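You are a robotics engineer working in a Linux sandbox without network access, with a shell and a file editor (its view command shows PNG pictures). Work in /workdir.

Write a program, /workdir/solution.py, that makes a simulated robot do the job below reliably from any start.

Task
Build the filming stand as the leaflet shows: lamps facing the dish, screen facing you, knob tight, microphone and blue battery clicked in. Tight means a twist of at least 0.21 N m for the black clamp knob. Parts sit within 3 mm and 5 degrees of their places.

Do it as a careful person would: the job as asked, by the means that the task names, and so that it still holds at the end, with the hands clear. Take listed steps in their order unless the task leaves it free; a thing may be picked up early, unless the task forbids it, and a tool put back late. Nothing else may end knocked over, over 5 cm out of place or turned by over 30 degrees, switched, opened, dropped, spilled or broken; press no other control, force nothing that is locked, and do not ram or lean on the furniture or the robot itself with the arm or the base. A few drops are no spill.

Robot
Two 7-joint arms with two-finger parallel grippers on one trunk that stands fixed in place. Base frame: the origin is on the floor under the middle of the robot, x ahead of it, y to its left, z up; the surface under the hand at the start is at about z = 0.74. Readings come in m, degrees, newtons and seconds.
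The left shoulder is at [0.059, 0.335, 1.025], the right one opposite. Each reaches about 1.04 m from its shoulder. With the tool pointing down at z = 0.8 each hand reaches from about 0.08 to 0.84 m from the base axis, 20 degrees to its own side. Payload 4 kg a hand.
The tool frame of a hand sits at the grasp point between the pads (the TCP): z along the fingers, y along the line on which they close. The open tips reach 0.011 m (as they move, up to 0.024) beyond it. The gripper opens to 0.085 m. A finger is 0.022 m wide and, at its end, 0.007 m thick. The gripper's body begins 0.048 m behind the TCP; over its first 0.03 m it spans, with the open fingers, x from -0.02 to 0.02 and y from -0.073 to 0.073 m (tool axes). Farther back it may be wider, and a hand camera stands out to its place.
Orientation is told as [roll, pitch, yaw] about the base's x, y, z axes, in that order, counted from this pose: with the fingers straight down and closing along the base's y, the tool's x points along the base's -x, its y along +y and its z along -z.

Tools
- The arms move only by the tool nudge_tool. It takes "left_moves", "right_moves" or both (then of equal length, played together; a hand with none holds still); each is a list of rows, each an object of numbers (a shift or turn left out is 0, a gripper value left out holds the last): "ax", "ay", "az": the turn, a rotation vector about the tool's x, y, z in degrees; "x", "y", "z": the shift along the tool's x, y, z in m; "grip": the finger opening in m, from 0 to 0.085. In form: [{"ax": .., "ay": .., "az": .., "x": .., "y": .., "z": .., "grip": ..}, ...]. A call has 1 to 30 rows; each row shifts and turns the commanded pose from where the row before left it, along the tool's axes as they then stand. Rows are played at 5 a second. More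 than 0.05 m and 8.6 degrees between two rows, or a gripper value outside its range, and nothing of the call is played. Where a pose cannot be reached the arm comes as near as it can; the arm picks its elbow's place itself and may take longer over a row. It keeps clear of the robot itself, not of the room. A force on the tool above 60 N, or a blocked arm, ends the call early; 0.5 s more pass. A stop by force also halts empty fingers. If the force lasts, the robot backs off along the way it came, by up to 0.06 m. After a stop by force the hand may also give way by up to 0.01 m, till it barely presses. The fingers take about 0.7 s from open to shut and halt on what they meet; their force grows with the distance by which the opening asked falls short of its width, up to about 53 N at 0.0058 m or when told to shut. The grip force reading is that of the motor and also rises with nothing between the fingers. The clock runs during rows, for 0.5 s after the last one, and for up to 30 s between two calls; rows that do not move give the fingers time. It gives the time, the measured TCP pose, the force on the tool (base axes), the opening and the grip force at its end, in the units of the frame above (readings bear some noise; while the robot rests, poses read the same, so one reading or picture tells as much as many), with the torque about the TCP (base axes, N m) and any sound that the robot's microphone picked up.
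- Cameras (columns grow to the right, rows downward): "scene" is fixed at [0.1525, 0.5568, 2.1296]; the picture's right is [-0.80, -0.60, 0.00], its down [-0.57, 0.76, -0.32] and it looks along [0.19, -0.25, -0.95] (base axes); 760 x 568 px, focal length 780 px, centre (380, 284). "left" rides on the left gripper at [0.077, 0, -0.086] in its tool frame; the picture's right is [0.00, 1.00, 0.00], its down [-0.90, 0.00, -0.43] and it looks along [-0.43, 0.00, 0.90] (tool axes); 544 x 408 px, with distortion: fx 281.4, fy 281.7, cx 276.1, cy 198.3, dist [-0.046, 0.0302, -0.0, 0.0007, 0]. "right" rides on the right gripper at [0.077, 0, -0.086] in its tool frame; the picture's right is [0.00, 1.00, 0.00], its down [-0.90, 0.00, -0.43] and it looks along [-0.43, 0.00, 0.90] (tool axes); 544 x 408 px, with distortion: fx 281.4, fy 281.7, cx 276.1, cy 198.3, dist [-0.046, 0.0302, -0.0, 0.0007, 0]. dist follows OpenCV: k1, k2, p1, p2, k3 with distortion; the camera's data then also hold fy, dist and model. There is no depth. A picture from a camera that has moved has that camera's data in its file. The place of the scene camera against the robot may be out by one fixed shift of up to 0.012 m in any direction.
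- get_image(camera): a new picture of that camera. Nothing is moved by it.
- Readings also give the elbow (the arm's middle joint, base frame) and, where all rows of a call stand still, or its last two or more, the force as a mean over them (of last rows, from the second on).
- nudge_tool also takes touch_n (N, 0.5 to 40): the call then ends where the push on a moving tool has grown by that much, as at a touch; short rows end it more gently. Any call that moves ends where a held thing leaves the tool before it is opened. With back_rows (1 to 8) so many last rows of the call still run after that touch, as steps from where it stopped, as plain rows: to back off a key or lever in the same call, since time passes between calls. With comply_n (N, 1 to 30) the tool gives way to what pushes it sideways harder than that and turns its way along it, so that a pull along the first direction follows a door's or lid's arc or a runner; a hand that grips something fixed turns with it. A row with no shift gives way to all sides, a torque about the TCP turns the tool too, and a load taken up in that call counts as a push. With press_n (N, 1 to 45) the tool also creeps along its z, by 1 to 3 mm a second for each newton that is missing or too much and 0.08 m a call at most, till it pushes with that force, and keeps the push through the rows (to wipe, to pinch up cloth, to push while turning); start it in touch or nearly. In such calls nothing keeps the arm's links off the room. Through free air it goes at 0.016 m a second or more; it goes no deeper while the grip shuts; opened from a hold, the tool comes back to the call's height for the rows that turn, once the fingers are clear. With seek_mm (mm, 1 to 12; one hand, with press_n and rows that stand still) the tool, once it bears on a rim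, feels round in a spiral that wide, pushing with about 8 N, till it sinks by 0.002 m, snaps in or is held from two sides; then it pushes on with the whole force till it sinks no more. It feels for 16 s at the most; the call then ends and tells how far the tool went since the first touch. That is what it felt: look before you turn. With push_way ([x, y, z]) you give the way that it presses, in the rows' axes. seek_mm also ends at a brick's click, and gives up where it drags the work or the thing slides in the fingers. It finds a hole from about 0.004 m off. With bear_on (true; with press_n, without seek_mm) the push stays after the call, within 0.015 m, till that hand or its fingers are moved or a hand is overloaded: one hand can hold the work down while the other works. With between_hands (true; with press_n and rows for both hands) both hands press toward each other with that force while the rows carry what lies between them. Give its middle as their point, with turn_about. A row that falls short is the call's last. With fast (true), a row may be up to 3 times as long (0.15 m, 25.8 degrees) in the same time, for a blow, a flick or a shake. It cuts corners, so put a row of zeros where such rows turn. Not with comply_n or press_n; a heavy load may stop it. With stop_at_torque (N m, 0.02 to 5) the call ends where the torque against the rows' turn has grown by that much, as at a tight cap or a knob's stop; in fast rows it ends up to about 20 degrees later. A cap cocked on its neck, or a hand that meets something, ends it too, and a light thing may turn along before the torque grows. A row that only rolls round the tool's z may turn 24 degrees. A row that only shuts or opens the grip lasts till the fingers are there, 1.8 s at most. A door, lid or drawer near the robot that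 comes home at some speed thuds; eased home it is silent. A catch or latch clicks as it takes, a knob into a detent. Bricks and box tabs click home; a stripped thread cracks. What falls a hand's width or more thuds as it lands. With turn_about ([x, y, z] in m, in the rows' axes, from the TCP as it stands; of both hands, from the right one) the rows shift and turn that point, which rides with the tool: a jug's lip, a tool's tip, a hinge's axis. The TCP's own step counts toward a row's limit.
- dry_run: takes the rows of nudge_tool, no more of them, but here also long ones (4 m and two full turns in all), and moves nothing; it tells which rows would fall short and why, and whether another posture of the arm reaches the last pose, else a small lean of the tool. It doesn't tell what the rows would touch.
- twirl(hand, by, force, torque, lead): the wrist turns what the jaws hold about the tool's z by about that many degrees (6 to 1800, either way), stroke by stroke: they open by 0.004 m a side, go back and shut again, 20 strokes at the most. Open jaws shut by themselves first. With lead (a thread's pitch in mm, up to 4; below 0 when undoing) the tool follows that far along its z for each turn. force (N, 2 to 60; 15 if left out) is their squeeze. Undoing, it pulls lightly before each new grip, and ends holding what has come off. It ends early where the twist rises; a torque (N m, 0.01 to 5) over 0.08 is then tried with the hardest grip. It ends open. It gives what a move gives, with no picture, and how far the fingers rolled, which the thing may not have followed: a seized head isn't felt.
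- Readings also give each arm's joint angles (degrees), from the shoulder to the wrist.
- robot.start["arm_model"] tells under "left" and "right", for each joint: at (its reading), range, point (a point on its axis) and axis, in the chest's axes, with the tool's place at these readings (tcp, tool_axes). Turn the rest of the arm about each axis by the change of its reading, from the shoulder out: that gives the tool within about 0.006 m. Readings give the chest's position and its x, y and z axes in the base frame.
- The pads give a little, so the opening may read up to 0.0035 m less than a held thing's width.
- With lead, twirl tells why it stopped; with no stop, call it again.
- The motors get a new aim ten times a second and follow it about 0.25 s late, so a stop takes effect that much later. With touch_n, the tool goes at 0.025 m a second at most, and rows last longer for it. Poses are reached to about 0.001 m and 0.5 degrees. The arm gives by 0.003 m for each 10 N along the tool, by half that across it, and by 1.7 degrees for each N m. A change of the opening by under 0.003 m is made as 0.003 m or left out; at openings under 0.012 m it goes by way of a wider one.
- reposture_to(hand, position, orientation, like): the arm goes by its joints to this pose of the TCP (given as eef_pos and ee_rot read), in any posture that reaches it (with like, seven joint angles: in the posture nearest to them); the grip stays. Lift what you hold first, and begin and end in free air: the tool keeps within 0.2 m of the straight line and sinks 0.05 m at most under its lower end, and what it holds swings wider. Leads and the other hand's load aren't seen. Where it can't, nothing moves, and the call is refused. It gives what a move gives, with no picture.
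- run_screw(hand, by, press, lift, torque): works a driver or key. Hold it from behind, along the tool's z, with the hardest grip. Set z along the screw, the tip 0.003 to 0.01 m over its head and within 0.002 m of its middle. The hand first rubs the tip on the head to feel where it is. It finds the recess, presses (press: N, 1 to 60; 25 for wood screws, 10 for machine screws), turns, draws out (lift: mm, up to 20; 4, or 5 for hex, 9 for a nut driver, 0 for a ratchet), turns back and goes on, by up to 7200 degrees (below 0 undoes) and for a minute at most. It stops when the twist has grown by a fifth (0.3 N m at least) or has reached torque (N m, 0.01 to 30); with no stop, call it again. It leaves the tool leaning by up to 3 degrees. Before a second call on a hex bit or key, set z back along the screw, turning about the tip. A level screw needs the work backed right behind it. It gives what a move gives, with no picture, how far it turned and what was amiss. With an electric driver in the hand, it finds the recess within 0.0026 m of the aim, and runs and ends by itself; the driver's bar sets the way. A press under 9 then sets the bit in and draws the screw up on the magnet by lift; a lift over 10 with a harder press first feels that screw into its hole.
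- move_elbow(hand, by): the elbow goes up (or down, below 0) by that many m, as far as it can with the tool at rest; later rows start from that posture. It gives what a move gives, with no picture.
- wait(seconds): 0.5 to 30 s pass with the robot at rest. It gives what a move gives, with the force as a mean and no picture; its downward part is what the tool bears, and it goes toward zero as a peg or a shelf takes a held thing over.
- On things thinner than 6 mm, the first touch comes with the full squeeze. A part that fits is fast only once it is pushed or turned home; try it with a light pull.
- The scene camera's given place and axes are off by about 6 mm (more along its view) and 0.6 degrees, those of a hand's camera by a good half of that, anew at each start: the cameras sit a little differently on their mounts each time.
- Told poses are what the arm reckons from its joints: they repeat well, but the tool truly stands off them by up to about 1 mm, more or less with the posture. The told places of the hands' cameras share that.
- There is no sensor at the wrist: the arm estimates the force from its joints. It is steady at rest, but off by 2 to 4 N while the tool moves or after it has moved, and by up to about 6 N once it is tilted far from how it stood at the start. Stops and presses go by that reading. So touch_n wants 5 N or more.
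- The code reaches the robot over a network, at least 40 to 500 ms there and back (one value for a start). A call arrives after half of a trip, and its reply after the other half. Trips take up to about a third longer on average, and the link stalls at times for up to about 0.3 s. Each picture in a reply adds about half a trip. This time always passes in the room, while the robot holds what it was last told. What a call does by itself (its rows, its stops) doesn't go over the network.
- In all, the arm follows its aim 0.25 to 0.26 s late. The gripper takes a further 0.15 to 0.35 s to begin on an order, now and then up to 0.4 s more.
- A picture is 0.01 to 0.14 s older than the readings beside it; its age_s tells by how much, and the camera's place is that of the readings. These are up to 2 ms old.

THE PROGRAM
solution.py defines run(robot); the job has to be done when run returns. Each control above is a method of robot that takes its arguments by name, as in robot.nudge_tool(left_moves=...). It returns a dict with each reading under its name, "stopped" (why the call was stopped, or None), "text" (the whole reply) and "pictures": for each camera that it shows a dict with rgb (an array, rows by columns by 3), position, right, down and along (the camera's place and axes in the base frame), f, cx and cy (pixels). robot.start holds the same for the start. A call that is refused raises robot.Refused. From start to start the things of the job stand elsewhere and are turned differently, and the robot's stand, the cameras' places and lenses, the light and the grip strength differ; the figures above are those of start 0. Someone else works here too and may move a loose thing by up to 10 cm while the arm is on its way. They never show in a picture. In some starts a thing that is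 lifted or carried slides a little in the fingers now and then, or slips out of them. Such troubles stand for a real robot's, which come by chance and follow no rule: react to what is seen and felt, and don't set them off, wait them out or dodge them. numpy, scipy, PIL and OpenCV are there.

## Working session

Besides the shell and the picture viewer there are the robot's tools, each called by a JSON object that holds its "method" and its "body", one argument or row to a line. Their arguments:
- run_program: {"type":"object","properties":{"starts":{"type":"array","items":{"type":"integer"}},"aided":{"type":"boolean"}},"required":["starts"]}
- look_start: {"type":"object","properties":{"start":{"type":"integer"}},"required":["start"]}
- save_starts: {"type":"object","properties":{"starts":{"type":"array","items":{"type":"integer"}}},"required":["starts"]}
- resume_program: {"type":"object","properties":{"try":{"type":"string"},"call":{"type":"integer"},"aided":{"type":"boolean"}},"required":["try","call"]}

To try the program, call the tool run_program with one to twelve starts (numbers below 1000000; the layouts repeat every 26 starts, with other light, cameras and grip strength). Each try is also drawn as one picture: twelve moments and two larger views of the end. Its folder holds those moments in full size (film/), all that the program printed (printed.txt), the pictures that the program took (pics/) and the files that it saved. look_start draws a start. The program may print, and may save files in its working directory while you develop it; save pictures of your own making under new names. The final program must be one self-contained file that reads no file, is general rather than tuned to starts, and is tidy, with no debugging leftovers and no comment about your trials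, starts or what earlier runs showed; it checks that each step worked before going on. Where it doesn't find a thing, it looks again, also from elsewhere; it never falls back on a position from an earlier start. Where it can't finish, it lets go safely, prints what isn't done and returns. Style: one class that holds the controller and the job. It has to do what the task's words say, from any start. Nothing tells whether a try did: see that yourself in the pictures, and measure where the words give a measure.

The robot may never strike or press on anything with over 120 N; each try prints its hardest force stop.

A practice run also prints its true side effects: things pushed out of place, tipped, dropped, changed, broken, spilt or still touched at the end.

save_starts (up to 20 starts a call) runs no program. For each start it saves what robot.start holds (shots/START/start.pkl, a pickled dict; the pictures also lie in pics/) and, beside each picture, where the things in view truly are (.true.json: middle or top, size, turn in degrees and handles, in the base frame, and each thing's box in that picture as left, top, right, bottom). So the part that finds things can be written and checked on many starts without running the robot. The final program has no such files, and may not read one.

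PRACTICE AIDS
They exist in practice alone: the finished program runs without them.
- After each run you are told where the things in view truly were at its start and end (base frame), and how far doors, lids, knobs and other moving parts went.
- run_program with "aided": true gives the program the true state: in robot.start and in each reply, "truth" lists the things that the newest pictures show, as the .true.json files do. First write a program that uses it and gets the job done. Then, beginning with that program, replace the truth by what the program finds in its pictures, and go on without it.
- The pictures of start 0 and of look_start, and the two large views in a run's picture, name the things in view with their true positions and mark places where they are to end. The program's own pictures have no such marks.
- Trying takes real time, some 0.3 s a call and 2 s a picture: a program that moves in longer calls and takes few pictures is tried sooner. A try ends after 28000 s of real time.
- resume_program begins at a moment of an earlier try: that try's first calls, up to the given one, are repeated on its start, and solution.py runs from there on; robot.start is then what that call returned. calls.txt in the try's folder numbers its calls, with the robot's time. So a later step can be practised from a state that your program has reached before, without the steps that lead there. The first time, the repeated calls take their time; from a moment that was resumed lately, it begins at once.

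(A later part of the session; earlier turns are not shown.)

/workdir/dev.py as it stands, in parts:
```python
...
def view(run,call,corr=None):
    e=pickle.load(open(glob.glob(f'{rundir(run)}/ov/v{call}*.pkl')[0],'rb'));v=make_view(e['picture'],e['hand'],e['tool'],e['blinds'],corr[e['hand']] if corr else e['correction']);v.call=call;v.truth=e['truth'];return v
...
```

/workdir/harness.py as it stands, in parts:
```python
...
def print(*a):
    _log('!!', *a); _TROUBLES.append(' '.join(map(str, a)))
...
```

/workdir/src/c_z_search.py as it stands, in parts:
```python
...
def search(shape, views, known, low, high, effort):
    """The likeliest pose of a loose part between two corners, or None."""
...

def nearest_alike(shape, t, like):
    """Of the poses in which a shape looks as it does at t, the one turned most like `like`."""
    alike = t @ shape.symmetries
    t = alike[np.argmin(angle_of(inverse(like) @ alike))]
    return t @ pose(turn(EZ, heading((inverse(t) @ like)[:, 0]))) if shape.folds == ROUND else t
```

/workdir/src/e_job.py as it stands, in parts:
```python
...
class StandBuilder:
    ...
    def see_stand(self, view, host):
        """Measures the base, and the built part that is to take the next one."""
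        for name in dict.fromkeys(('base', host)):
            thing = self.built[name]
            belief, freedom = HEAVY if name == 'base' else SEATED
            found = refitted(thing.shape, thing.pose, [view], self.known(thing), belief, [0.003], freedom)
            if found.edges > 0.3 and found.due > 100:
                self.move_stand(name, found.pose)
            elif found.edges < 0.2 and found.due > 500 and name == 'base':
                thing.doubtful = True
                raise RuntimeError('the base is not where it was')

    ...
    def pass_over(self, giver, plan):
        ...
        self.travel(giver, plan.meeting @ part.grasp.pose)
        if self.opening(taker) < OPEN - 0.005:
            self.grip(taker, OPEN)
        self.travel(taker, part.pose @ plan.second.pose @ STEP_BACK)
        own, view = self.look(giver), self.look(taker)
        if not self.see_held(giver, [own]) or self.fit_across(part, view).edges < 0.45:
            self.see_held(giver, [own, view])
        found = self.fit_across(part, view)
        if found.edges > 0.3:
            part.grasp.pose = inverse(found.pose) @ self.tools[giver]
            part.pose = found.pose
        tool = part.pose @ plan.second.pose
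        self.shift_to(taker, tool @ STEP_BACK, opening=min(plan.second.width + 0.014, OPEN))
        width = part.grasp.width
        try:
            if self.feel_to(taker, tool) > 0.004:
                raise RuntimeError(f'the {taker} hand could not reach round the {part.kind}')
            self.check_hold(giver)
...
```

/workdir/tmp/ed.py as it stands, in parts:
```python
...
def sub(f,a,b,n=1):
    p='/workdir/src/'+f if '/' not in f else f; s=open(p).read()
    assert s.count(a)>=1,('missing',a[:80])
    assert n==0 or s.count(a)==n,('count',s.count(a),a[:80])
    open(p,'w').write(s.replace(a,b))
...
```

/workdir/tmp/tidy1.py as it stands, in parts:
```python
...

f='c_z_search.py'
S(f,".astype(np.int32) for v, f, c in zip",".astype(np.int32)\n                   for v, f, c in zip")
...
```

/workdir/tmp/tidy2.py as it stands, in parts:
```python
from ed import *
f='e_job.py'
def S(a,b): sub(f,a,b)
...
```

```bash
cd /workdir && for x in 044_start169:0291 045_start191:0315 045_start187:0257 045_start194:0206 044_start169:0330 044_start160:0262 044_start154:0260 045_start196:0274 044_start160:0275 045_start187:0437 045_start185:0673; do r=${x%:*}; c=${x#*:}; echo "== $x"; grep -A5 "~ ${c}_.*look_across" runs/$r/log.txt | grep "~\|nudge\|press_in" | sed -E 's/ q=\[[^]]*\]//; s/ +/ /g' | cut -c1-110 | head -2; done; grep -h -A3 "look_across_stalk" runs/04[45]_*/log.txt | grep see_held | python -c "
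import sys,re,numpy as np
d=np.array([np.linalg.norm(np.array(re.search(r'd=\[([^]]*)\]',l)[1].split(),float)) for l in sys.stdin]);print(len(d),np.sort(d).round(1))"
```

```text
== 044_start169:0291
 ~ 0291_084_look_across_stalk d=[-1.3 10.1 0. ][ 0. -0. 0.5] due=31 e=0.35 c=0.91
 ~ 0291_085_see_held_head d=[-0.2 -0.5 -0.6][-0.3 0. 0.1] due=899 e=0.51 c=0.93
== 045_start191:0315
 ~ 0315_082_look_across_stalk d=[ 6.5 -5.4 0. ][ 0. -0. -0.3] due=28 e=0.31 c=0.89
 ~ 0315_083_see_held_head d=[-0. 0.3 -0.2][ 0. -0.1 -0.1] due=1717 e=0.71 c=0.72
== 045_start187:0257
 ~ 0257_068_look_across_stalk d=[ 5.6 -6.1 -0. ][ 0. -0. 0.4] due=44 e=0.32 c=0.86
 ~ 0257_069_see_held_head d=[-0.1 0.2 -0. ][-0.1 0.1 -0.1] due=1095 e=0.55 c=0.96
== 045_start194:0206
 ~ 0206_055_look_across_stalk d=[ 3.6 -7. -0. ][ 0. 0. -0.4] due=42 e=0.31 c=0.91
 ~ 0206_056_see_held_head d=[-0. 0. 0.2][-0.2 0.1 -0.1] due=1142 e=0.60 c=0.97
== 044_start169:0330
 ~ 0330_102_look_across_stalk d=[-5.6 -4.5 -0. ][-0. 0. -0.5] due=37 e=0.31 c=0.88
 ~ 0330_103_see_held_head d=[-0. 1. -0.2][-0.1 -0. 0. ] due=1764 e=0.60 c=0.83
== 044_start160:0262
 ~ 0262_073_look_across_stalk d=[ 3.4 -5.5 0.1][ 0. -0. -0.] due=29 e=0.33 c=0.90
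 ~ 0262_074_see_held_head d=[-0. 0.1 0.2][0. 0.2 0.1] due=1102 e=0.54 c=0.98
== 044_start154:0260
 ~ 0260_063_look_across_stalk d=[ 5. -4.1 0. ][ 0. 0. -0.1] due=46 e=0.38 c=0.78
 ~ 0260_064_see_held_head d=[ 0.1 -0.1 0.1][ 0.1 -0.2 0.1] due=1179 e=0.55 c=0.98
== 045_start196:0274
 ~ 0274_072_look_across_stalk d=[ 4.8 -4.3 -0. ][ 0. -0. 0.2] due=28 e=0.37 c=0.79
 ~ 0274_073_see_held_head d=[-0.1 0.1 -0.4][-0.3 0. -0.1] due=1724 e=0.68 c=0.78
== 044_start160:0275
 ~ 0275_080_look_across_stalk d=[-3.3 -5.5 -0. ][-0. 0. 0.3] due=30 e=0.32 c=0.91
 ~ 0275_081_see_held_head d=[-0. 0.4 -0.1][-0.3 -0.1 -0.2] due=1062 e=0.59 c=0.98
== 045_start187:0437
 ~ 0437_150_look_across_column d=[ 4.3 1.6 -0. ][-0. 0. 0.1] due=76 e=0.56 c=0.91
 ~ 0437_151_see_held_boom d=[ 0.1 -0.9 -2. ][-1.1 -0.1 0. ] due=3092 e=0.48 c=0.89
== 045_start185:0673
 ~ 0673_234_look_across_camera d=[ 0.3 4.9 -0. ][-0. -0. -0.8] due=295 e=0.66 c=0.89
 ~ 0673_235_see_held_bluebattery d=[ 0.7 0. -2.4][-0. 2.5 -0. ] due=194 e=0.61 c=0.85
60 [ 0.1  0.1  0.1  0.2  0.2  0.2  0.2  0.2  0.2  0.2  0.2  0.3  0.3  0.3
  0.3  0.3  0.3  0.3  0.3  0.3  0.4  0.4  0.4  0.4  0.4  0.4  0.4  0.4
  0.4  0.4  0.5  0.5  0.5  0.5  0.6  0.6  0.6  0.6  0.7  0.7  0.7  0.7
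  0.8  0.8  0.8  0.8  0.8  0.9  0.9  0.9  1.   1.1  1.1  1.2  1.2  1.6
  2.3  2.7  6.2 37.3]
```

```bash
cd /workdir && cp -r src tmp/src_045 && cd tmp && python - <<'E'
from ed import *
sub('c_z_search.py','''def nearest_alike(shape, t, like):''','''def is_borne_out(found):
    """Whether to believe a pose measured anew; a leap of a thing that barely shows needs clearer edges."""
    return found.edges > (0.3 if found.moved < 0.004 or found.due > 500 else 0.45)


def nearest_alike(shape, t, like):''')
sub('e_job.py',"            if found.edges > 0.3 and found.due > 100:\n","            if is_borne_out(found) and found.due > 100:\n")
sub('e_job.py',"""            if found.edges > 0.3:
                view.camera""","""            if is_borne_out(found):
                view.camera""")
E
cd .. && python build.py final && sed -n 1,32p solution.py && awk 'length>120' solution.py | wc -l && grep -n "^class \|open(\|pickle\|truth\|import \|\bprint(" solution.py && python - <<'E'
import ast,re
s=open('/workdir/solution.py').read();t=ast.parse(s)
names=[n.name for n in ast.walk(t) if isinstance(n,ast.FunctionDef)]+[x.id for n in t.body if isinstance(n,ast.Assign) for tg in n.targets for x in ast.walk(tg) if isinstance(x,ast.Name)]
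print('unused:',[n for n in set(names) if len(re.findall(r'\b'+n+r'\b',s))<2])
for f in ast.walk(t):
    if isinstance(f,ast.FunctionDef):
        loads={x.id for x in ast.walk(f) if isinstance(x,ast.Name) and isinstance(x.ctx,ast.Load)}
        st={x.id for x in ast.walk(f) if isinstance(x,ast.Name) and isinstance(x.ctx,ast.Store)}|{a.arg for a in f.args.args}
        u=st-loads-{'_','self'}
        if u: print(f.name,u)
import builtins,symtable
g={};exec(s,g)
def walk(tb):
    for sy in tb.get_symbols():
        if sy.is_global() and sy.get_name() not in g and not hasattr(builtins,sy.get_name()): print('undefined',sy.get_name(),tb.get_name())
    for c in tb.get_children(): walk(c)
walk(symtable.symtable(s,'s','exec'))
E
grep -n "#" solution.py | grep -v "# ---" | cut -c1-140 | sed -E 's/^([0-9]+):.*  #/\1: #/'
```

```text
2935 lines
"""Builds the filming stand of the leaflet with two arms and their hand cameras.

Every part has a small solid model.  The models are fitted to the edges and colours in the
pictures, grasps are planned against them, and each part is looked at again before it is
taken, while it is held and after it has been put in its place.
"""
import functools
import itertools
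from types import SimpleNamespace as Record

import cv2
import numpy as np
from scipy.spatial.transform import Rotation

MM = 0.001
TABLE = 0.74
EX, EY, EZ = np.eye(3)


# ---------------------------------------------------------------------------------------------
# Poses are 4 x 4 matrices in metres; angles are in degrees unless a name says otherwise.
# ---------------------------------------------------------------------------------------------

def unit(v):
    v = np.asarray(v, float)
    return v / np.maximum(np.linalg.norm(v, axis=-1, keepdims=True), 1e-12)


def turn(axis, degrees):
    """Rotation matrix (or matrices) about an axis."""
    cross = np.cross(np.eye(3), unit(axis)[..., None, :])
    angle = np.radians(np.asarray(degrees, float))[..., None, None]
0
7:import functools
8:import itertools
9:from types import SimpleNamespace as Record
11:import cv2
12:import numpy as np
13:from scipy.spatial.transform import Rotation
1743:class StandBuilder:
2462:                print(trouble)
2895:                print(f'{name}: {trouble}')
2911:            print(trouble)
2924:            print(trouble)
2930:        print('Not done: ' + ', '.join(undone) if undone else 'The filming stand is built.')
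unused: ['__init__']
undefined ranges top
undefined s top
undefined way top
undefined yaw top
undefined length top
21:# Poses are 4 x 4 matrices in metres; angles are in degrees unless a name says otherwise.
106:# Solid models: blocks less pockets, turned profiles and painted patches, given in millimetres.
111: # ranges of hue, saturation and value
434:# The kit.  Each shape stands on its origin as it does in the finished stand, its front toward -y.
457: # so many folds stand for a round shape
508: # it is moved by its square sockets
512:# Pictures, and fitting the models to their edges.
792:# Finding things: colours say roughly where, then many poses are tried against the pictures.
1215:# The hand's shape and the arm's kinematics.
1378:# A lift may slant: its share toward the shoulder, and how far that is swung aside.
1442:# Grasps: tool poses in a part's own frame, with the width across the jaws, how far to shut them and a cost.
1445: # to tell tool poses apart
1446: # where a hand waits before it takes a part from the other
1447: # gripped gently, as are the edges of thin parts
1448: # the least by which the jaws are opened beyond a part's width
1449: # parts are carried this far from the table's edge where they can be
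1450: # the least room between the base and a loose part where the base is set down
1682:# The job.
1720: # these may be taken for one another
1724: # newtons: a part's weight with the error of the force reading
1725: # of the arm along the tool, for each newton
1731: # the table, then the robot's trunk and its mast
1733: # counted from the middle of the work
1736:# How surely a pose is known, and along which axes it is searched anew.
2006: # else the arm keeps the posture for which its way back is known
2489: # a force reading may be off for good
2553: # the arms sag under the load
2866: # then its catch is at the other end
```

```bash
cd /workdir && cp solution.py tmp/solution_final_046.py && md5sum solution.py
```

```text
60a11b850c23b373d050349c8157e4fc  solution.py
```

{"method": "run_program", "body": {
  "starts": [175,177,179,180,182,184,186,198,200,211,215,217]
}}

```text
start 175: the program ran to its end; ended at 1507 s after 580 calls; force stops 0; side effects: none; picture: runs/046_start175/film.png
truly, at the start (base frame, m): camera stand base middle [0.562, 0.094, 0.772], turned 179.0 degrees; small tasting dish middle [0.516, 0.285, 0.763], turned 16.0 degrees; white reflector card middle [0.616, 0.47, 0.79], turned -94.0 degrees; blue monitor middle [0.605, 0.315, 0.807], turned -94.0 degrees; white power bank middle [0.734, 0.433, 0.792], turned 84.0 degrees; square column middle [0.698, 0.494, 0.843], turned -94.0 degrees; red boom middle [0.518, 0.434, 0.766], turned 176.0 degrees; small black camera middle [0.766, -0.386, 0.764], turned -149.0 degrees; orange windshield middle [0.679, -0.367, 0.768], turned 48.0 degrees; lamp stalk middle [0.692, 0.409, 0.795], turned -94.0 degrees; grey lamp head middle [0.537, -0.077, 0.775],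 turned -133.0 degrees; yellow lamp battery middle [0.467, -0.193, 0.77], turned -128.0 degrees; lamp diffuser middle [0.693, -0.13, 0.781], turned -90.0 degrees; lamp stalk middle [0.688, 0.349, 0.795], turned -94.0 degrees; grey lamp head middle [0.408, -0.07, 0.772], turned -10.0 degrees; yellow lamp battery middle [0.483, -0.24, 0.77], turned -70.0 degrees
truly, at the end (base frame, m): camera stand base middle [0.522, 0.087, 0.772], turned -90.0 degrees; small tasting dish middle [0.492, 0.087, 0.768], turned -29.0 degrees; white reflector card middle [0.547, 0.088, 0.795], turned -90.0 degrees; blue monitor middle [0.595, 0.165, 0.812], turned -90.0 degrees; white power bank middle [0.593, 0.009, 0.797], turned 90.0 degrees; square column middle [0.592, 0.088, 0.848], turned -90.0 degrees; red boom middle [0.558, 0.089, 0.917], turned -91.0 degrees; small black camera middle [0.49, 0.09, 0.929], turned -91.0 degrees; orange windshield middle [0.637, 0.088, 0.973], turned -163.0 degrees; grey lamp head middle [0.492, -0.009, 0.85], turned 180.0 degrees; yellow lamp battery middle [0.494, 0.189, 0.873], turned 180.0 degrees; lamp diffuser middle [0.493, 0.172, 0.86], turned 180.0 degrees; grey lamp head middle [0.493, 0.184, 0.85], turned 0.0 degrees; yellow lamp battery middle [0.491, -0.014, 0.873], turned 0.0 degrees; lamp diffuser middle [0.492, 0.003, 0.86], turned 180.0 degrees; black clamp knob middle [0.591, 0.088, 0.943], turned 151.0 degrees
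The filming stand is built.

start 177: the program ran to its end; ended at 1532 s after 622 calls; force stops 0; side effects: none; picture: runs/046_start177/film.png
truly, at the start (base frame, m): camera stand base middle [0.512, 0.024, 0.772], turned -92.0 degrees; small tasting dish middle [0.386, 0.232, 0.763], turned -171.0 degrees; white reflector card middle [0.568, 0.415, 0.79], turned -90.0 degrees; blue monitor middle [0.568, 0.26, 0.807], turned -90.0 degrees; white power bank middle [0.754, 0.29, 0.75], turned -127.0 degrees; square column middle [0.648, 0.445, 0.843], turned -90.0 degrees; red boom middle [0.473, 0.373, 0.766], turned -180.0 degrees; small black camera middle [0.541, -0.234, 0.774], turned -59.0 degrees; orange windshield middle [0.671, -0.482, 0.755], turned -12.0 degrees; lamp stalk middle [0.648, 0.36, 0.795], turned -90.0 degrees; grey lamp head middle [0.406, -0.155, 0.775], turned -33.0 degrees; yellow lamp battery middle [0.734, -0.214, 0.746], turned 118.0 degrees; lamp diffuser middle [0.643, -0.18, 0.781], turned -90.0 degrees; lamp stalk middle [0.648, 0.3, 0.795], turned -90.0 degrees; grey lamp head middle [0.585, -0.462, 0.771], turned -144.0 degrees; yellow lamp battery middle [0.424, -0.276, 0.77], turned -43.0 degrees
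truly, at the end (base frame, m): camera stand base middle [0.512, 0.024, 0.772], turned -92.0 degrees; small tasting dish middle [0.483, 0.025, 0.768], turned 133.0 degrees; white reflector card middle [0.538, 0.023, 0.795], turned -92.0 degrees; blue monitor middle [0.587, 0.099, 0.812], turned -93.0 degrees; white power bank middle [0.581, -0.057, 0.797], turned 88.0 degrees; square column middle [0.582, 0.022, 0.848], turned -92.0 degrees; red boom middle [0.548, 0.024, 0.917], turned -92.0 degrees; small black camera middle [0.481, 0.028, 0.929], turned -93.0 degrees; orange windshield middle [0.627, 0.022, 0.973], turned -33.0 degrees; grey lamp head middle [0.487, 0.122, 0.85], turned -4.0 degrees; yellow lamp battery middle [0.478, -0.076, 0.873], turned 177.0 degrees; lamp diffuser middle [0.479, -0.059, 0.86], turned -2.0 degrees; grey lamp head middle [0.478, -0.071, 0.85], turned 178.0 degrees; yellow lamp battery middle [0.487, 0.127, 0.873], turned -5.0 degrees; lamp diffuser middle [0.485, 0.11, 0.86], turned -4.0 degrees; black clamp knob middle [0.581, 0.023, 0.943], turned -87.0 degrees
blue battery: the blue battery did not click
The filming stand is built.

start 179: the program ran to its end; ended at 2567 s after 1341 calls; force stops 0; side effects: none; picture: runs/046_start179/film.png
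truly, at the start (base frame, m): camera stand base middle [0.668, -0.02, 0.772], turned -90.0 degrees; small tasting dish middle [0.5, 0.138, 0.763], turned 98.0 degrees; white reflector card middle [0.664, 0.361, 0.79], turned -92.0 degrees; blue monitor middle [0.658, 0.206, 0.807], turned -92.0 degrees; white power bank middle [0.838, 0.359, 0.755], turned -49.0 degrees; square column middle [0.745, 0.388, 0.843], turned -92.0 degrees; red boom middle [0.567, 0.322, 0.766], turned 178.0 degrees; small black camera middle [0.866, -0.311, 0.76], turned 90.0 degrees; orange windshield middle [0.461, -0.151, 0.758], turned 127.0 degrees; lamp stalk middle [0.742, 0.303, 0.795], turned -92.0 degrees; grey lamp head middle [0.531, -0.187, 0.775], turned 28.0 degrees; yellow lamp battery middle [0.628, -0.21, 0.77], turned 180.0 degrees; lamp diffuser middle [0.745, -0.224, 0.781], turned -90.0 degrees; lamp stalk middle [0.739, 0.243, 0.795], turned -92.0 degrees; grey lamp head middle [0.456, -0.41, 0.771], turned -170.0 degrees; yellow lamp battery middle [0.476, -0.525, 0.755], turned 159.0 degrees
truly, at the end (base frame, m): camera stand base middle [0.588, -0.027, 0.772], turned -90.0 degrees; small tasting dish middle [0.559, -0.027, 0.768], turned 30.0 degrees; white reflector card middle [0.616, -0.026, 0.795], turned -90.0 degrees; blue monitor middle [0.66, 0.051, 0.812], turned -90.0 degrees; white power bank middle [0.66, -0.105, 0.797], turned -90.0 degrees; square column middle [0.711, 0.308, 0.843], turned -91.0 degrees; red boom middle [0.567, 0.322, 0.766], turned 178.0 degrees; small black camera middle [0.866, -0.311, 0.76], turned 90.0 degrees; orange windshield middle [0.461, -0.151, 0.758], turned 127.0 degrees; lamp stalk middle [0.559, -0.127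, 0.8], turned -90.0 degrees; grey lamp head middle [0.558, 0.07, 0.85], turned 0.0 degrees; yellow lamp battery middle [0.558, 0.075, 0.873], turned 180.0 degrees; lamp diffuser middle [0.559, -0.111, 0.86], turned 0.0 degrees; lamp stalk middle [0.558, 0.073, 0.8], turned -90.0 degrees; grey lamp head middle [0.559, -0.123, 0.85], turned -180.0 degrees; yellow lamp battery middle [0.56, -0.129, 0.873], turned 0.0 degrees
column: the column slipped out of the left hand
column: the column is nowhere to be seen
column: the column is nowhere to be seen
column: the column is nowhere to be seen
column: the column is nowhere to be seen
column: the column is nowhere to be seen
column: the column is nowhere to be seen
column: the column is nowhere to be seen
column: the column is nowhere to be seen
gave up on the column
Not done: column, boom, knob, microphone, camera, windshield, blue battery

start 180: the program ran to its end; ended at 1370 s after 642 calls; force stops 0; side effects: none; picture: runs/046_start180/film.png
truly, at the start (base frame, m): camera stand base middle [0.584, 0.131, 0.772], turned -95.0 degrees; small tasting dish middle [0.473, 0.34, 0.763], turned -90.0 degrees; white reflector card middle [0.618, 0.515, 0.79], turned -90.0 degrees; blue monitor middle [0.618, 0.36, 0.807], turned -90.0 degrees; white power bank middle [0.741, 0.598, 0.792], turned 56.0 degrees; square column middle [0.698, 0.545, 0.843], turned -90.0 degrees; red boom middle [0.523, 0.473, 0.766], turned -180.0 degrees; small black camera middle [0.695, -0.317, 0.773], turned -158.0 degrees; orange windshield middle [0.509, -0.313, 0.768], turned 16.0 degrees; lamp stalk middle [0.698, 0.46, 0.795], turned -90.0 degrees; grey lamp head middle [0.414, -0.035, 0.773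], turned 161.0 degrees; yellow lamp battery middle [0.734, -0.106, 0.77], turned -141.0 degrees; lamp diffuser middle [0.696, -0.075, 0.781], turned -89.0 degrees; lamp stalk middle [0.698, 0.4, 0.795], turned -90.0 degrees; grey lamp head middle [0.476, -0.156, 0.775], turned 57.0 degrees; yellow lamp battery middle [0.451, -0.283, 0.77], turned 171.0 degrees
truly, at the end (base frame, m): camera stand base middle [0.527, 0.132, 0.772], turned -91.0 degrees; small tasting dish middle [0.497, 0.132, 0.768], turned -20.0 degrees; white reflector card middle [0.551, 0.131, 0.795], turned -91.0 degrees; blue monitor middle [0.6, 0.208, 0.812], turned -91.0 degrees; white power bank middle [0.597, 0.052, 0.797], turned 89.0 degrees; square column middle [0.596, 0.13, 0.848], turned -91.0 degrees; red boom middle [0.563, 0.13, 0.917], turned -91.0 degrees; small black camera middle [0.495, 0.131, 0.929], turned 89.0 degrees; orange windshield middle [0.642, 0.129, 0.973], turned -134.0 degrees; grey lamp head middle [0.498, 0.229, 0.85], turned -1.0 degrees; yellow lamp battery middle [0.498, 0.234, 0.873], turned -1.0 degrees; lamp diffuser middle [0.498, 0.216, 0.86], turned -1.0 degrees; lamp stalk middle [0.499, 0.232, 0.8], turned -91.0 degrees; grey lamp head middle [0.495, 0.035, 0.85], turned 180.0 degrees; yellow lamp battery middle [0.494, 0.03, 0.873], turned 0.0 degrees; lamp diffuser middle [0.495, 0.048, 0.86], turned 0.0 degrees
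windshield: the windshield is not as it was
The filming stand is built.

start 182: the program ran to its end; ended at 1429 s after 668 calls; force stops 0; side effects: none; picture: runs/046_start182/film.png
truly, at the start (base frame, m): camera stand base middle [0.539, 0.179, 0.772], turned -85.0 degrees; small tasting dish middle [0.326, 0.38, 0.763], turned 42.0 degrees; white reflector card middle [0.518, 0.565, 0.79], turned -90.0 degrees; blue monitor middle [0.518, 0.41, 0.807], turned -90.0 degrees; white power bank middle [0.468, 0.447, 0.792], turned -9.0 degrees; square column middle [0.598, 0.595, 0.843], turned -90.0 degrees; red boom middle [0.45, 0.584, 0.766], turned -11.0 degrees; small black camera middle [0.302, -0.002, 0.766], turned -9.0 degrees; orange windshield middle [0.494, -0.28, 0.768], turned -95.0 degrees; lamp stalk middle [0.598, 0.51, 0.795], turned -90.0 degrees; grey lamp head middle [0.561, -0.084, 0.775], turned -90.0 degrees; yellow lamp battery middle [0.567, -0.165, 0.77], turned -153.0 degrees; lamp diffuser middle [0.603, -0.034, 0.781], turned -91.0 degrees; lamp stalk middle [0.598, 0.45, 0.795], turned -90.0 degrees; grey lamp head middle [0.419, -0.046, 0.775], turned -97.0 degrees; yellow lamp battery middle [0.455, -0.187, 0.77], turned -116.0 degrees
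truly, at the end (base frame, m): camera stand base middle [0.539, 0.179, 0.772], turned -85.0 degrees; small tasting dish middle [0.509, 0.176, 0.768], turned -92.0 degrees; white reflector card middle [0.565, 0.181, 0.795], turned -85.0 degrees; blue monitor middle [0.603, 0.264, 0.812], turned -85.0 degrees; white power bank middle [0.618, 0.108, 0.797], turned -85.0 degrees; square column middle [0.608, 0.186, 0.848], turned -85.0 degrees; red boom middle [0.575, 0.183, 0.917], turned -85.0 degrees; small black camera middle [0.507, 0.178, 0.929], turned -85.0 degrees; orange windshield middle [0.654, 0.19, 0.973], turned 29.0 degrees; lamp stalk middle [0.519, 0.077, 0.8], turned -85.0 degrees; grey lamp head middle [0.518, 0.08, 0.85], turned -175.0 degrees; yellow lamp battery middle [0.5, 0.278, 0.873], turned -176.0 degrees; lamp diffuser middle [0.502, 0.26, 0.86], turned -176.0 degrees; grey lamp head middle [0.501, 0.273, 0.85], turned 4.0 degrees; yellow lamp battery middle [0.518, 0.075, 0.873], turned -175.0 degrees; lamp diffuser middle [0.517, 0.093, 0.86], turned -175.0 degrees
blue battery: the right hand did not arrive: it fell short
blue battery: the blue battery did not click
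The filming stand is built.

start 184: the program ran to its end; ended at 1892 s after 753 calls; force stops 0; side effects: none; picture: runs/046_start184/film.png
truly, at the start (base frame, m): camera stand base middle [0.534, 0.136, 0.772], turned -92.0 degrees; small tasting dish middle [0.342, 0.271, 0.76], turned -114.0 degrees; white reflector card middle [0.518, 0.515, 0.79], turned -90.0 degrees; blue monitor middle [0.518, 0.36, 0.807], turned -90.0 degrees; white power bank middle [0.659, 0.484, 0.782], turned 83.0 degrees; square column middle [0.598, 0.545, 0.843], turned -90.0 degrees; red boom middle [0.393, 0.523, 0.766], turned -61.0 degrees; small black camera middle [0.331, -0.105, 0.773], turned -5.0 degrees; orange windshield middle [0.396, -0.091, 0.768], turned 22.0 degrees; lamp stalk middle [0.598, 0.46, 0.795], turned -90.0 degrees; grey lamp head middle [0.432, -0.364, 0.771], turned -34.0 degrees; yellow lamp battery middle [0.355, -0.027, 0.77], turned 117.0 degrees; lamp diffuser middle [0.593, -0.08, 0.781], turned -90.0 degrees; lamp stalk middle [0.598, 0.4, 0.795], turned -90.0 degrees; grey lamp head middle [0.665, -0.221, 0.771], turned 160.0 degrees; yellow lamp battery middle [0.627, -0.125, 0.77], turned 122.0 degrees
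truly, at the end (base frame, m): camera stand base middle [0.534, 0.136, 0.772], turned -92.0 degrees; small tasting dish middle [0.505, 0.137, 0.768], turned -39.0 degrees; white reflector card middle [0.558, 0.136, 0.795], turned -92.0 degrees; blue monitor middle [0.608, 0.212, 0.812], turned -92.0 degrees; white power bank middle [0.603, 0.056, 0.797], turned 88.0 degrees; square column middle [0.603, 0.134, 0.848], turned -92.0 degrees; red boom middle [0.57, 0.135, 0.917], turned -92.0 degrees; small black camera middle [0.503, 0.138, 0.929], turned -92.0 degrees; orange windshield middle [0.649, 0.131, 0.973], turned 18.0 degrees; grey lamp head middle [0.507, 0.234, 0.85], turned -2.0 degrees; yellow lamp battery middle [0.507, 0.239, 0.873], turned 177.0 degrees; lamp diffuser middle [0.507, 0.222, 0.86], turned -2.0 degrees; grey lamp head middle [0.5, 0.041, 0.85], turned 177.0 degrees; yellow lamp battery middle [0.5, 0.036, 0.873], turned -3.0 degrees; lamp diffuser middle [0.501, 0.053, 0.86], turned -3.0 degrees; black clamp knob middle [0.602, 0.133, 0.943], turned -42.0 degrees
left lamp: the head is not as it was
left lamp: the head does not show in its seat
blue battery: the right hand met something on its way down to the blue battery
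blue battery: the blue battery slipped out of the left hand
blue battery: the blue battery did not click
The filming stand is built.

start 186: the program ran to its end; ended at 1295 s after 580 calls; force stops 0; side effects: none; picture: runs/046_start186/film.png
truly, at the start (base frame, m): camera stand base middle [0.472, 0.0, 0.772], turned 2.0 degrees; small tasting dish middle [0.509, 0.181, 0.763], turned -3.0 degrees; white reflector card middle [0.568, 0.365, 0.79], turned -90.0 degrees; blue monitor middle [0.568, 0.21, 0.807], turned -90.0 degrees; white power bank middle [0.648, 0.175, 0.792], turned -90.0 degrees; square column middle [0.648, 0.395, 0.843], turned -90.0 degrees; red boom middle [0.667, 0.486, 0.756], turned -88.0 degrees; small black camera middle [0.613, -0.485, 0.773], turned -93.0 degrees; orange windshield middle [0.434, -0.378, 0.768], turned 104.0 degrees; lamp stalk middle [0.648, 0.31, 0.795], turned -90.0 degrees; grey lamp head middle [0.404, -0.221, 0.775], turned 32.0 degrees; yellow lamp battery middle [0.683, -0.34, 0.77], turned -163.0 degrees; lamp diffuser middle [0.639, -0.245, 0.781], turned -93.0 degrees; lamp stalk middle [0.648, 0.25, 0.795], turned -90.0 degrees; grey lamp head middle [0.451, -0.518, 0.77], turned -11.0 degrees; yellow lamp battery middle [0.407, -0.292, 0.77], turned 119.0 degrees
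truly, at the end (base frame, m): camera stand base middle [0.47, -0.024, 0.772], turned -90.0 degrees; small tasting dish middle [0.441, -0.024, 0.768], turned 9.0 degrees; white reflector card middle [0.497, -0.025, 0.795], turned -90.0 degrees; blue monitor middle [0.543, 0.053, 0.812], turned -90.0 degrees; white power bank middle [0.542, -0.103, 0.797], turned -90.0 degrees; square column middle [0.54, -0.025, 0.848], turned -90.0 degrees; red boom middle [0.507, -0.025, 0.917], turned -90.0 degrees; small black camera middle [0.438, -0.024, 0.929], turned -90.0 degrees; orange windshield middle [0.585, -0.025, 0.973], turned 148.0 degrees; grey lamp head middle [0.44, -0.121, 0.85], turned 180.0 degrees; yellow lamp battery middle [0.441, 0.077, 0.873], turned -1.0 degrees; lamp diffuser middle [0.441, 0.06, 0.86], turned 179.0 degrees; grey lamp head middle [0.441, 0.072, 0.85], turned -1.0 degrees; yellow lamp battery middle [0.44, -0.126, 0.873], turned 0.0 degrees; lamp diffuser middle [0.44, -0.108, 0.86], turned 180.0 degrees; black clamp knob middle [0.539, -0.025, 0.943], turned -114.0 degrees
The filming stand is built.

start 198: the program ran to its end; ended at 1490 s after 646 calls; force stops 0; side effects: none; picture: runs/046_start198/film.png
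truly, at the start (base frame, m): camera stand base middle [0.477, 0.117, 0.772], turned -4.0 degrees; small tasting dish middle [0.449, 0.292, 0.763], turned -19.0 degrees; white reflector card middle [0.51, 0.485, 0.79], turned -91.0 degrees; blue monitor middle [0.507, 0.33, 0.807], turned -91.0 degrees; white power bank middle [0.587, 0.293, 0.792], turned -91.0 degrees; square column middle [0.59, 0.513, 0.843], turned -91.0 degrees; red boom middle [0.414, 0.444, 0.766], turned 179.0 degrees; small black camera middle [0.529, -0.33, 0.773], turned 111.0 degrees; orange windshield middle [0.42, -0.36, 0.758], turned 82.0 degrees; lamp stalk middle [0.589, 0.428, 0.795], turned -91.0 degrees; grey lamp head middle [0.356, -0.103, 0.775], turned -13.0 degrees; yellow lamp battery middle [0.34, -0.042, 0.77], turned -161.0 degrees; lamp diffuser middle [0.593, -0.08, 0.781], turned -90.0 degrees; lamp stalk middle [0.588, 0.368, 0.795], turned -91.0 degrees; grey lamp head middle [0.361, -0.251, 0.775], turned 30.0 degrees; yellow lamp battery middle [0.351, -0.317, 0.77], turned 101.0 degrees
truly, at the end (base frame, m): camera stand base middle [0.477, 0.117, 0.772], turned -91.0 degrees; small tasting dish middle [0.447, 0.118, 0.768], turned -78.0 degrees; white reflector card middle [0.505, 0.117, 0.795], turned -91.0 degrees; blue monitor middle [0.55, 0.194, 0.812], turned -91.0 degrees; white power bank middle [0.548, 0.038, 0.797], turned -91.0 degrees; square column middle [0.546, 0.116, 0.848], turned -91.0 degrees; red boom middle [0.513, 0.116, 0.917], turned -91.0 degrees; small black camera middle [0.445, 0.117, 0.929], turned 89.0 degrees; orange windshield middle [0.591, 0.114, 0.973], turned 25.0 degrees; grey lamp head middle [0.448, 0.214,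 0.85], turned -1.0 degrees; yellow lamp battery middle [0.448, 0.218, 0.873], turned 179.0 degrees; lamp diffuser middle [0.448, 0.201, 0.86], turned -1.0 degrees; lamp stalk middle [0.445, 0.018, 0.8], turned -91.0 degrees; grey lamp head middle [0.446, 0.021, 0.85], turned 179.0 degrees; yellow lamp battery middle [0.446, 0.016, 0.873], turned -1.0 degrees; lamp diffuser middle [0.446, 0.033, 0.86], turned 180.0 degrees
dish: the left hand did not get hold of the dish
The filming stand is built.

start 200: the program ran to its end; ended at 1540 s after 688 calls; force stops 0; side effects: none; picture: runs/046_start200/film.png
truly, at the start (base frame, m): camera stand base middle [0.618, 0.032, 0.772], turned -92.0 degrees; small tasting dish middle [0.439, 0.187, 0.763], turned 162.0 degrees; white reflector card middle [0.618, 0.415, 0.79], turned -90.0 degrees; blue monitor middle [0.618, 0.26, 0.807], turned -90.0 degrees; white power bank middle [0.808, 0.299, 0.75], turned -95.0 degrees; square column middle [0.698, 0.445, 0.843], turned -90.0 degrees; red boom middle [0.502, 0.462, 0.766], turned 154.0 degrees; small black camera middle [0.585, -0.5, 0.76], turned 157.0 degrees; orange windshield middle [0.443, -0.198, 0.768], turned -165.0 degrees; lamp stalk middle [0.698, 0.36, 0.795], turned -90.0 degrees; grey lamp head middle [0.413, -0.101, 0.771], turned -43.0 degrees; yellow lamp battery middle [0.471, -0.355, 0.77], turned 67.0 degrees; lamp diffuser middle [0.693, -0.18, 0.781], turned -90.0 degrees; lamp stalk middle [0.698, 0.3, 0.795], turned -90.0 degrees; grey lamp head middle [0.772, -0.466, 0.758], turned -112.0 degrees; yellow lamp battery middle [0.45, -0.28, 0.77], turned 98.0 degrees
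truly, at the end (base frame, m): camera stand base middle [0.548, 0.026, 0.772], turned -91.0 degrees; small tasting dish middle [0.519, 0.027, 0.768], turned 91.0 degrees; white reflector card middle [0.574, 0.026, 0.795], turned -91.0 degrees; blue monitor middle [0.621, 0.103, 0.812], turned -91.0 degrees; white power bank middle [0.619, -0.053, 0.797], turned 89.0 degrees; square column middle [0.618, 0.026, 0.848], turned -91.0 degrees; red boom middle [0.584, 0.026, 0.917], turned -91.0 degrees; small black camera middle [0.517, 0.027, 0.929], turned 90.0 degrees; orange windshield middle [0.663, 0.026, 0.973], turned 140.0 degrees; grey lamp head middle [0.519, 0.123, 0.85], turned -1.0 degrees; yellow lamp battery middle [0.518, -0.075, 0.873], turned 0.0 degrees; lamp diffuser middle [0.518, -0.058, 0.86], turned 0.0 degrees; grey lamp head middle [0.518, -0.07, 0.85], turned 180.0 degrees; yellow lamp battery middle [0.52, 0.128, 0.873], turned 179.0 degrees; lamp diffuser middle [0.519, 0.111, 0.86], turned 179.0 degrees; black clamp knob middle [0.617, 0.026, 0.943], turned 58.0 degrees
blue battery: the blue battery did not click
The filming stand is built.

start 211: the program ran to its end; ended at 1439 s after 673 calls; force stops 0; side effects: none; picture: runs/046_start211/film.png
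truly, at the start (base frame, m): camera stand base middle [0.668, 0.08, 0.772], turned -90.0 degrees; small tasting dish middle [0.487, 0.265, 0.763], turned -64.0 degrees; white reflector card middle [0.668, 0.465, 0.79], turned -90.0 degrees; blue monitor middle [0.668, 0.31, 0.807], turned -90.0 degrees; white power bank middle [0.802, 0.561, 0.782], turned -31.0 degrees; square column middle [0.748, 0.495, 0.843], turned -90.0 degrees; red boom middle [0.582, 0.437, 0.766], turned -14.0 degrees; small black camera middle [0.615, -0.449, 0.76], turned 156.0 degrees; orange windshield middle [0.565, -0.455, 0.759], turned -169.0 degrees; lamp stalk middle [0.748, 0.41, 0.795], turned -90.0 degrees; grey lamp head middle [0.552, -0.104, 0.775], turned -128.0 degrees; yellow lamp battery middle [0.783, -0.408, 0.76], turned -58.0 degrees; lamp diffuser middle [0.734, -0.134, 0.781], turned -86.0 degrees; lamp stalk middle [0.748, 0.35, 0.795], turned -90.0 degrees; grey lamp head middle [0.449, -0.292, 0.77], turned -118.0 degrees; yellow lamp battery middle [0.487, -0.185, 0.77], turned -149.0 degrees
truly, at the end (base frame, m): camera stand base middle [0.548, 0.074, 0.772], turned -90.0 degrees; small tasting dish middle [0.519, 0.075, 0.768], turned 8.0 degrees; white reflector card middle [0.576, 0.074, 0.795], turned -90.0 degrees; blue monitor middle [0.621, 0.152, 0.812], turned -90.0 degrees; white power bank middle [0.619, -0.004, 0.797], turned -90.0 degrees; square column middle [0.618, 0.074, 0.848], turned -90.0 degrees; red boom middle [0.584, 0.075, 0.917], turned -90.0 degrees; small black camera middle [0.516, 0.076, 0.929], turned -91.0 degrees; orange windshield middle [0.663, 0.075, 0.973], turned 70.0 degrees; grey lamp head middle [0.519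, 0.171, 0.85], turned -1.0 degrees; yellow lamp battery middle [0.518, -0.026, 0.873], turned -1.0 degrees; lamp diffuser middle [0.518, -0.009, 0.86], turned -1.0 degrees; grey lamp head middle [0.518, -0.022, 0.85], turned 179.0 degrees; yellow lamp battery middle [0.52, 0.175, 0.873], turned 179.0 degrees; lamp diffuser middle [0.519, 0.158, 0.86], turned 179.0 degrees; black clamp knob middle [0.617, 0.075, 0.943], turned -99.0 degrees
blue battery: the blue battery did not click
The filming stand is built.

start 215: the program ran to its end; ended at 1642 s after 639 calls; force stops 0; side effects: none; picture: runs/046_start215/film.png
truly, at the start (base frame, m): camera stand base middle [0.647, 0.043, 0.772], turned -90.0 degrees; small tasting dish middle [0.49, 0.232, 0.763], turned -94.0 degrees; white reflector card middle [0.668, 0.415, 0.79], turned -90.0 degrees; blue monitor middle [0.668, 0.26, 0.807], turned -90.0 degrees; white power bank middle [0.748, 0.225, 0.792], turned -90.0 degrees; square column middle [0.748, 0.445, 0.843], turned -90.0 degrees; red boom middle [0.542, 0.467, 0.766], turned 83.0 degrees; small black camera middle [0.617, -0.415, 0.774], turned -155.0 degrees; orange windshield middle [0.695, -0.439, 0.768], turned 19.0 degrees; lamp stalk middle [0.748, 0.36, 0.795], turned -90.0 degrees; grey lamp head middle [0.614, -0.208, 0.775], turned 101.0 degrees; yellow lamp battery middle [0.762, -0.301, 0.77], turned 78.0 degrees; lamp diffuser middle [0.735, -0.195, 0.781], turned -90.0 degrees; lamp stalk middle [0.748, 0.3, 0.795], turned -90.0 degrees; grey lamp head middle [0.477, -0.307, 0.775], turned 107.0 degrees; yellow lamp battery middle [0.779, -0.349, 0.77], turned 69.0 degrees
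truly, at the end (base frame, m): camera stand base middle [0.547, 0.021, 0.772], turned -90.0 degrees; small tasting dish middle [0.517, 0.022, 0.768], turned -175.0 degrees; white reflector card middle [0.572, 0.021, 0.795], turned -90.0 degrees; blue monitor middle [0.62, 0.098, 0.812], turned -90.0 degrees; white power bank middle [0.619, -0.058, 0.797], turned -90.0 degrees; square column middle [0.617, 0.02, 0.848], turned -90.0 degrees; red boom middle [0.583, 0.02, 0.917], turned -90.0 degrees; small black camera middle [0.515, 0.021, 0.929], turned -90.0 degrees; orange windshield middle [0.662, 0.019, 0.973], turned 134.0 degrees; grey lamp head middle [0.517, -0.075, 0.85], turned 180.0 degrees; yellow lamp battery middle [0.518, -0.08, 0.873], turned 180.0 degrees; lamp diffuser middle [0.517, -0.063, 0.86], turned 0.0 degrees; grey lamp head middle [0.518, 0.118, 0.85], turned 0.0 degrees; yellow lamp battery middle [0.519, 0.123, 0.873], turned 180.0 degrees; lamp diffuser middle [0.518, 0.106, 0.86], turned 0.0 degrees; black clamp knob middle [0.616, 0.02, 0.943], turned 72.0 degrees
right lamp: the head is not as it was
The filming stand is built.

start 217: the program ran to its end; ended at 1470 s after 684 calls; force stops 0; side effects: none; picture: runs/046_start217/film.png
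truly, at the start (base frame, m): camera stand base middle [0.699, 0.078, 0.772], turned 2.0 degrees; small tasting dish middle [0.512, 0.27, 0.763], turned -174.0 degrees; white reflector card middle [0.71, 0.45, 0.79], turned -95.0 degrees; blue monitor middle [0.697, 0.295, 0.807], turned -95.0 degrees; white power bank middle [0.65, 0.273, 0.792], turned -113.0 degrees; square column middle [0.793, 0.473, 0.843], turned -95.0 degrees; red boom middle [0.534, 0.455, 0.766], turned 151.0 degrees; small black camera middle [0.577, -0.441, 0.76], turned 20.0 degrees; orange windshield middle [0.647, -0.121, 0.768], turned -84.0 degrees; lamp stalk middle [0.785, 0.388, 0.795], turned -95.0 degrees; grey lamp head middle [0.536, -0.106, 0.775], turned -5.0 degrees; yellow lamp battery middle [0.676, -0.051, 0.746], turned -1.0 degrees; lamp diffuser middle [0.784, -0.134, 0.781], turned -91.0 degrees; lamp stalk middle [0.78, 0.328, 0.795], turned -95.0 degrees; grey lamp head middle [0.62, -0.201, 0.775], turned -114.0 degrees; yellow lamp battery middle [0.564, -0.21, 0.77], turned -50.0 degrees
truly, at the end (base frame, m): camera stand base middle [0.605, 0.083, 0.772], turned -90.0 degrees; small tasting dish middle [0.575, 0.084, 0.768], turned 113.0 degrees; white reflector card middle [0.633, 0.084, 0.795], turned -90.0 degrees; blue monitor middle [0.676, 0.162, 0.812], turned -90.0 degrees; white power bank middle [0.677, 0.006, 0.797], turned -89.0 degrees; square column middle [0.674, 0.084, 0.848], turned -90.0 degrees; red boom middle [0.641, 0.084, 0.917], turned -90.0 degrees; small black camera middle [0.573, 0.084, 0.929], turned 90.0 degrees; orange windshield middle [0.719, 0.085, 0.973], turned -68.0 degrees; grey lamp head middle [0.575, 0.18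, 0.85], turned 1.0 degrees; yellow lamp battery middle [0.576, -0.018, 0.873], turned 1.0 degrees; lamp diffuser middle [0.576, -0.001, 0.86], turned 1.0 degrees; grey lamp head middle [0.576, -0.013, 0.85], turned -179.0 degrees; yellow lamp battery middle [0.575, 0.184, 0.873], turned -179.0 degrees; lamp diffuser middle [0.575, 0.167, 0.86], turned 1.0 degrees; black clamp knob middle [0.673, 0.085, 0.943], turned -177.0 degrees
blue battery: the blue battery did not click
The filming stand is built.
```

```bash
cd /workdir && md5sum solution.py tmp/solution_final_046.py && cat runs/046_start179/printed.txt && ls runs/046_start179 && ls runs/046_start179/pics | wc -l && tail -n 120 runs/046_start179/calls.txt | cut -c1-200
```

```text
60a11b850c23b373d050349c8157e4fc  solution.py
60a11b850c23b373d050349c8157e4fc  tmp/solution_final_046.py
column: the column slipped out of the left hand
column: the column is nowhere to be seen
column: the column is nowhere to be seen
column: the column is nowhere to be seen
column: the column is nowhere to be seen
column: the column is nowhere to be seen
column: the column is nowhere to be seen
column: the column is nowhere to be seen
column: the column is nowhere to be seen
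gave up on the column
Not done: column, boom, knob, microphone, camera, windshield, blue battery
calls.txt
film
film.png
pics
printed.txt
solution.py
996
1222 2317.1 s get_image
1223 2319.0 s nudge_tool
1224 2319.1 s get_image
1225 2321.2 s nudge_tool
1226 2321.2 s get_image
1227 2323.7 s nudge_tool
1228 2323.8 s get_image
1229 2325.9 s nudge_tool
1230 2326.0 s get_image
1231 2327.9 s nudge_tool
1232 2328.0 s get_image
1233 2362.8 s nudge_tool
1234 2365.6 s move_elbow
1235 2367.9 s nudge_tool
1236 2368.0 s get_image
1237 2369.9 s nudge_tool
1238 2370.0 s get_image
1239 2372.5 s nudge_tool
1240 2372.5 s get_image
1241 2374.4 s nudge_tool
1242 2374.5 s get_image
1243 2376.6 s nudge_tool
1244 2376.8 s get_image
1245 2379.1 s nudge_tool
1246 2379.2 s get_image
1247 2381.3 s nudge_tool
1248 2381.4 s get_image
1249 2383.6 s nudge_tool
1250 2383.6 s get_image
1251 2386.2 s nudge_tool
1252 2386.2 s get_image
1253 2388.1 s nudge_tool
1254 2389.9 s move_elbow
1255 2390.0 s get_image
1256 2392.2 s nudge_tool
1257 2392.2 s get_image
1258 2396.8 s nudge_tool
1259 2399.4 s move_elbow
1260 2401.6 s nudge_tool
1261 2401.6 s get_image
1262 2403.6 s nudge_tool
1263 2405.2 s move_elbow
1264 2405.3 s get_image
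1265 2407.8 s nudge_tool
1266 2407.9 s get_image
1267 2409.9 s nudge_tool
1268 2409.9 s get_image
1269 2412.0 s nudge_tool
1270 2412.1 s get_image
1271 2414.4 s nudge_tool
1272 2414.4 s get_image
1273 2416.5 s nudge_tool
1274 2416.6 s get_image
1275 2418.7 s nudge_tool
1276 2418.7 s get_image
1277 2421.2 s nudge_tool
1278 2421.3 s get_image
1279 2423.3 s nudge_tool
1280 2425.1 s move_elbow
1281 2425.1 s get_image
1282 2427.1 s nudge_tool
1283 2427.2 s get_image
1284 2461.7 s nudge_tool
1285 2464.1 s move_elbow
1286 2466.4 s nudge_tool
1287 2467.9 s move_elbow
1288 2467.9 s get_image
1289 2470.0 s nudge_tool
1290 2470.1 s get_image
1291 2472.7 s nudge_tool
1292 2472.7 s get_image
1293 2474.6 s nudge_tool
1294 2474.7 s get_image
1295 2476.8 s nudge_tool
1296 2476.8 s get_image
1297 2479.2 s nudge_tool
1298 2479.2 s get_image
1299 2481.1 s nudge_tool
1300 2481.2 s get_image
1301 2483.1 s nudge_tool
1302 2483.1 s get_image
1303 2485.6 s nudge_tool
1304 2485.7 s get_image
1305 2487.8 s nudge_tool
1306 2487.8 s get_image
1307 2489.7 s nudge_tool
1308 2489.8 s get_image
1309 2494.7 s nudge_tool
1310 2497.2 s move_elbow
1311 2499.4 s nudge_tool
1312 2500.8 s move_elbow
1313 2500.9 s get_image
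1314 2503.0 s nudge_tool
1315 2503.0 s get_image
1316 2505.6 s nudge_tool
1317 2505.6 s get_image
1318 2507.5 s nudge_tool
1319 2507.5 s get_image
1320 2509.7 s nudge_tool
1321 2509.7 s get_image
1322 2512.1 s nudge_tool
1323 2512.1 s get_image
1324 2514.0 s nudge_tool
1325 2514.1 s get_image
1326 2516.2 s nudge_tool
1327 2516.3 s get_image
1328 2518.8 s nudge_tool
1329 2518.9 s get_image
1330 2521.1 s nudge_tool
1331 2521.1 s get_image
1332 2523.1 s nudge_tool
1333 2523.1 s get_image
1334 2555.9 s nudge_tool
1335 2556.0 s get_image
1336 2557.6 s nudge_tool
1337 2557.7 s get_image
1338 2560.1 s nudge_tool
1339 2562.7 s move_elbow
1340 2562.7 s get_image
1341 2566.6 s nudge_tool
```

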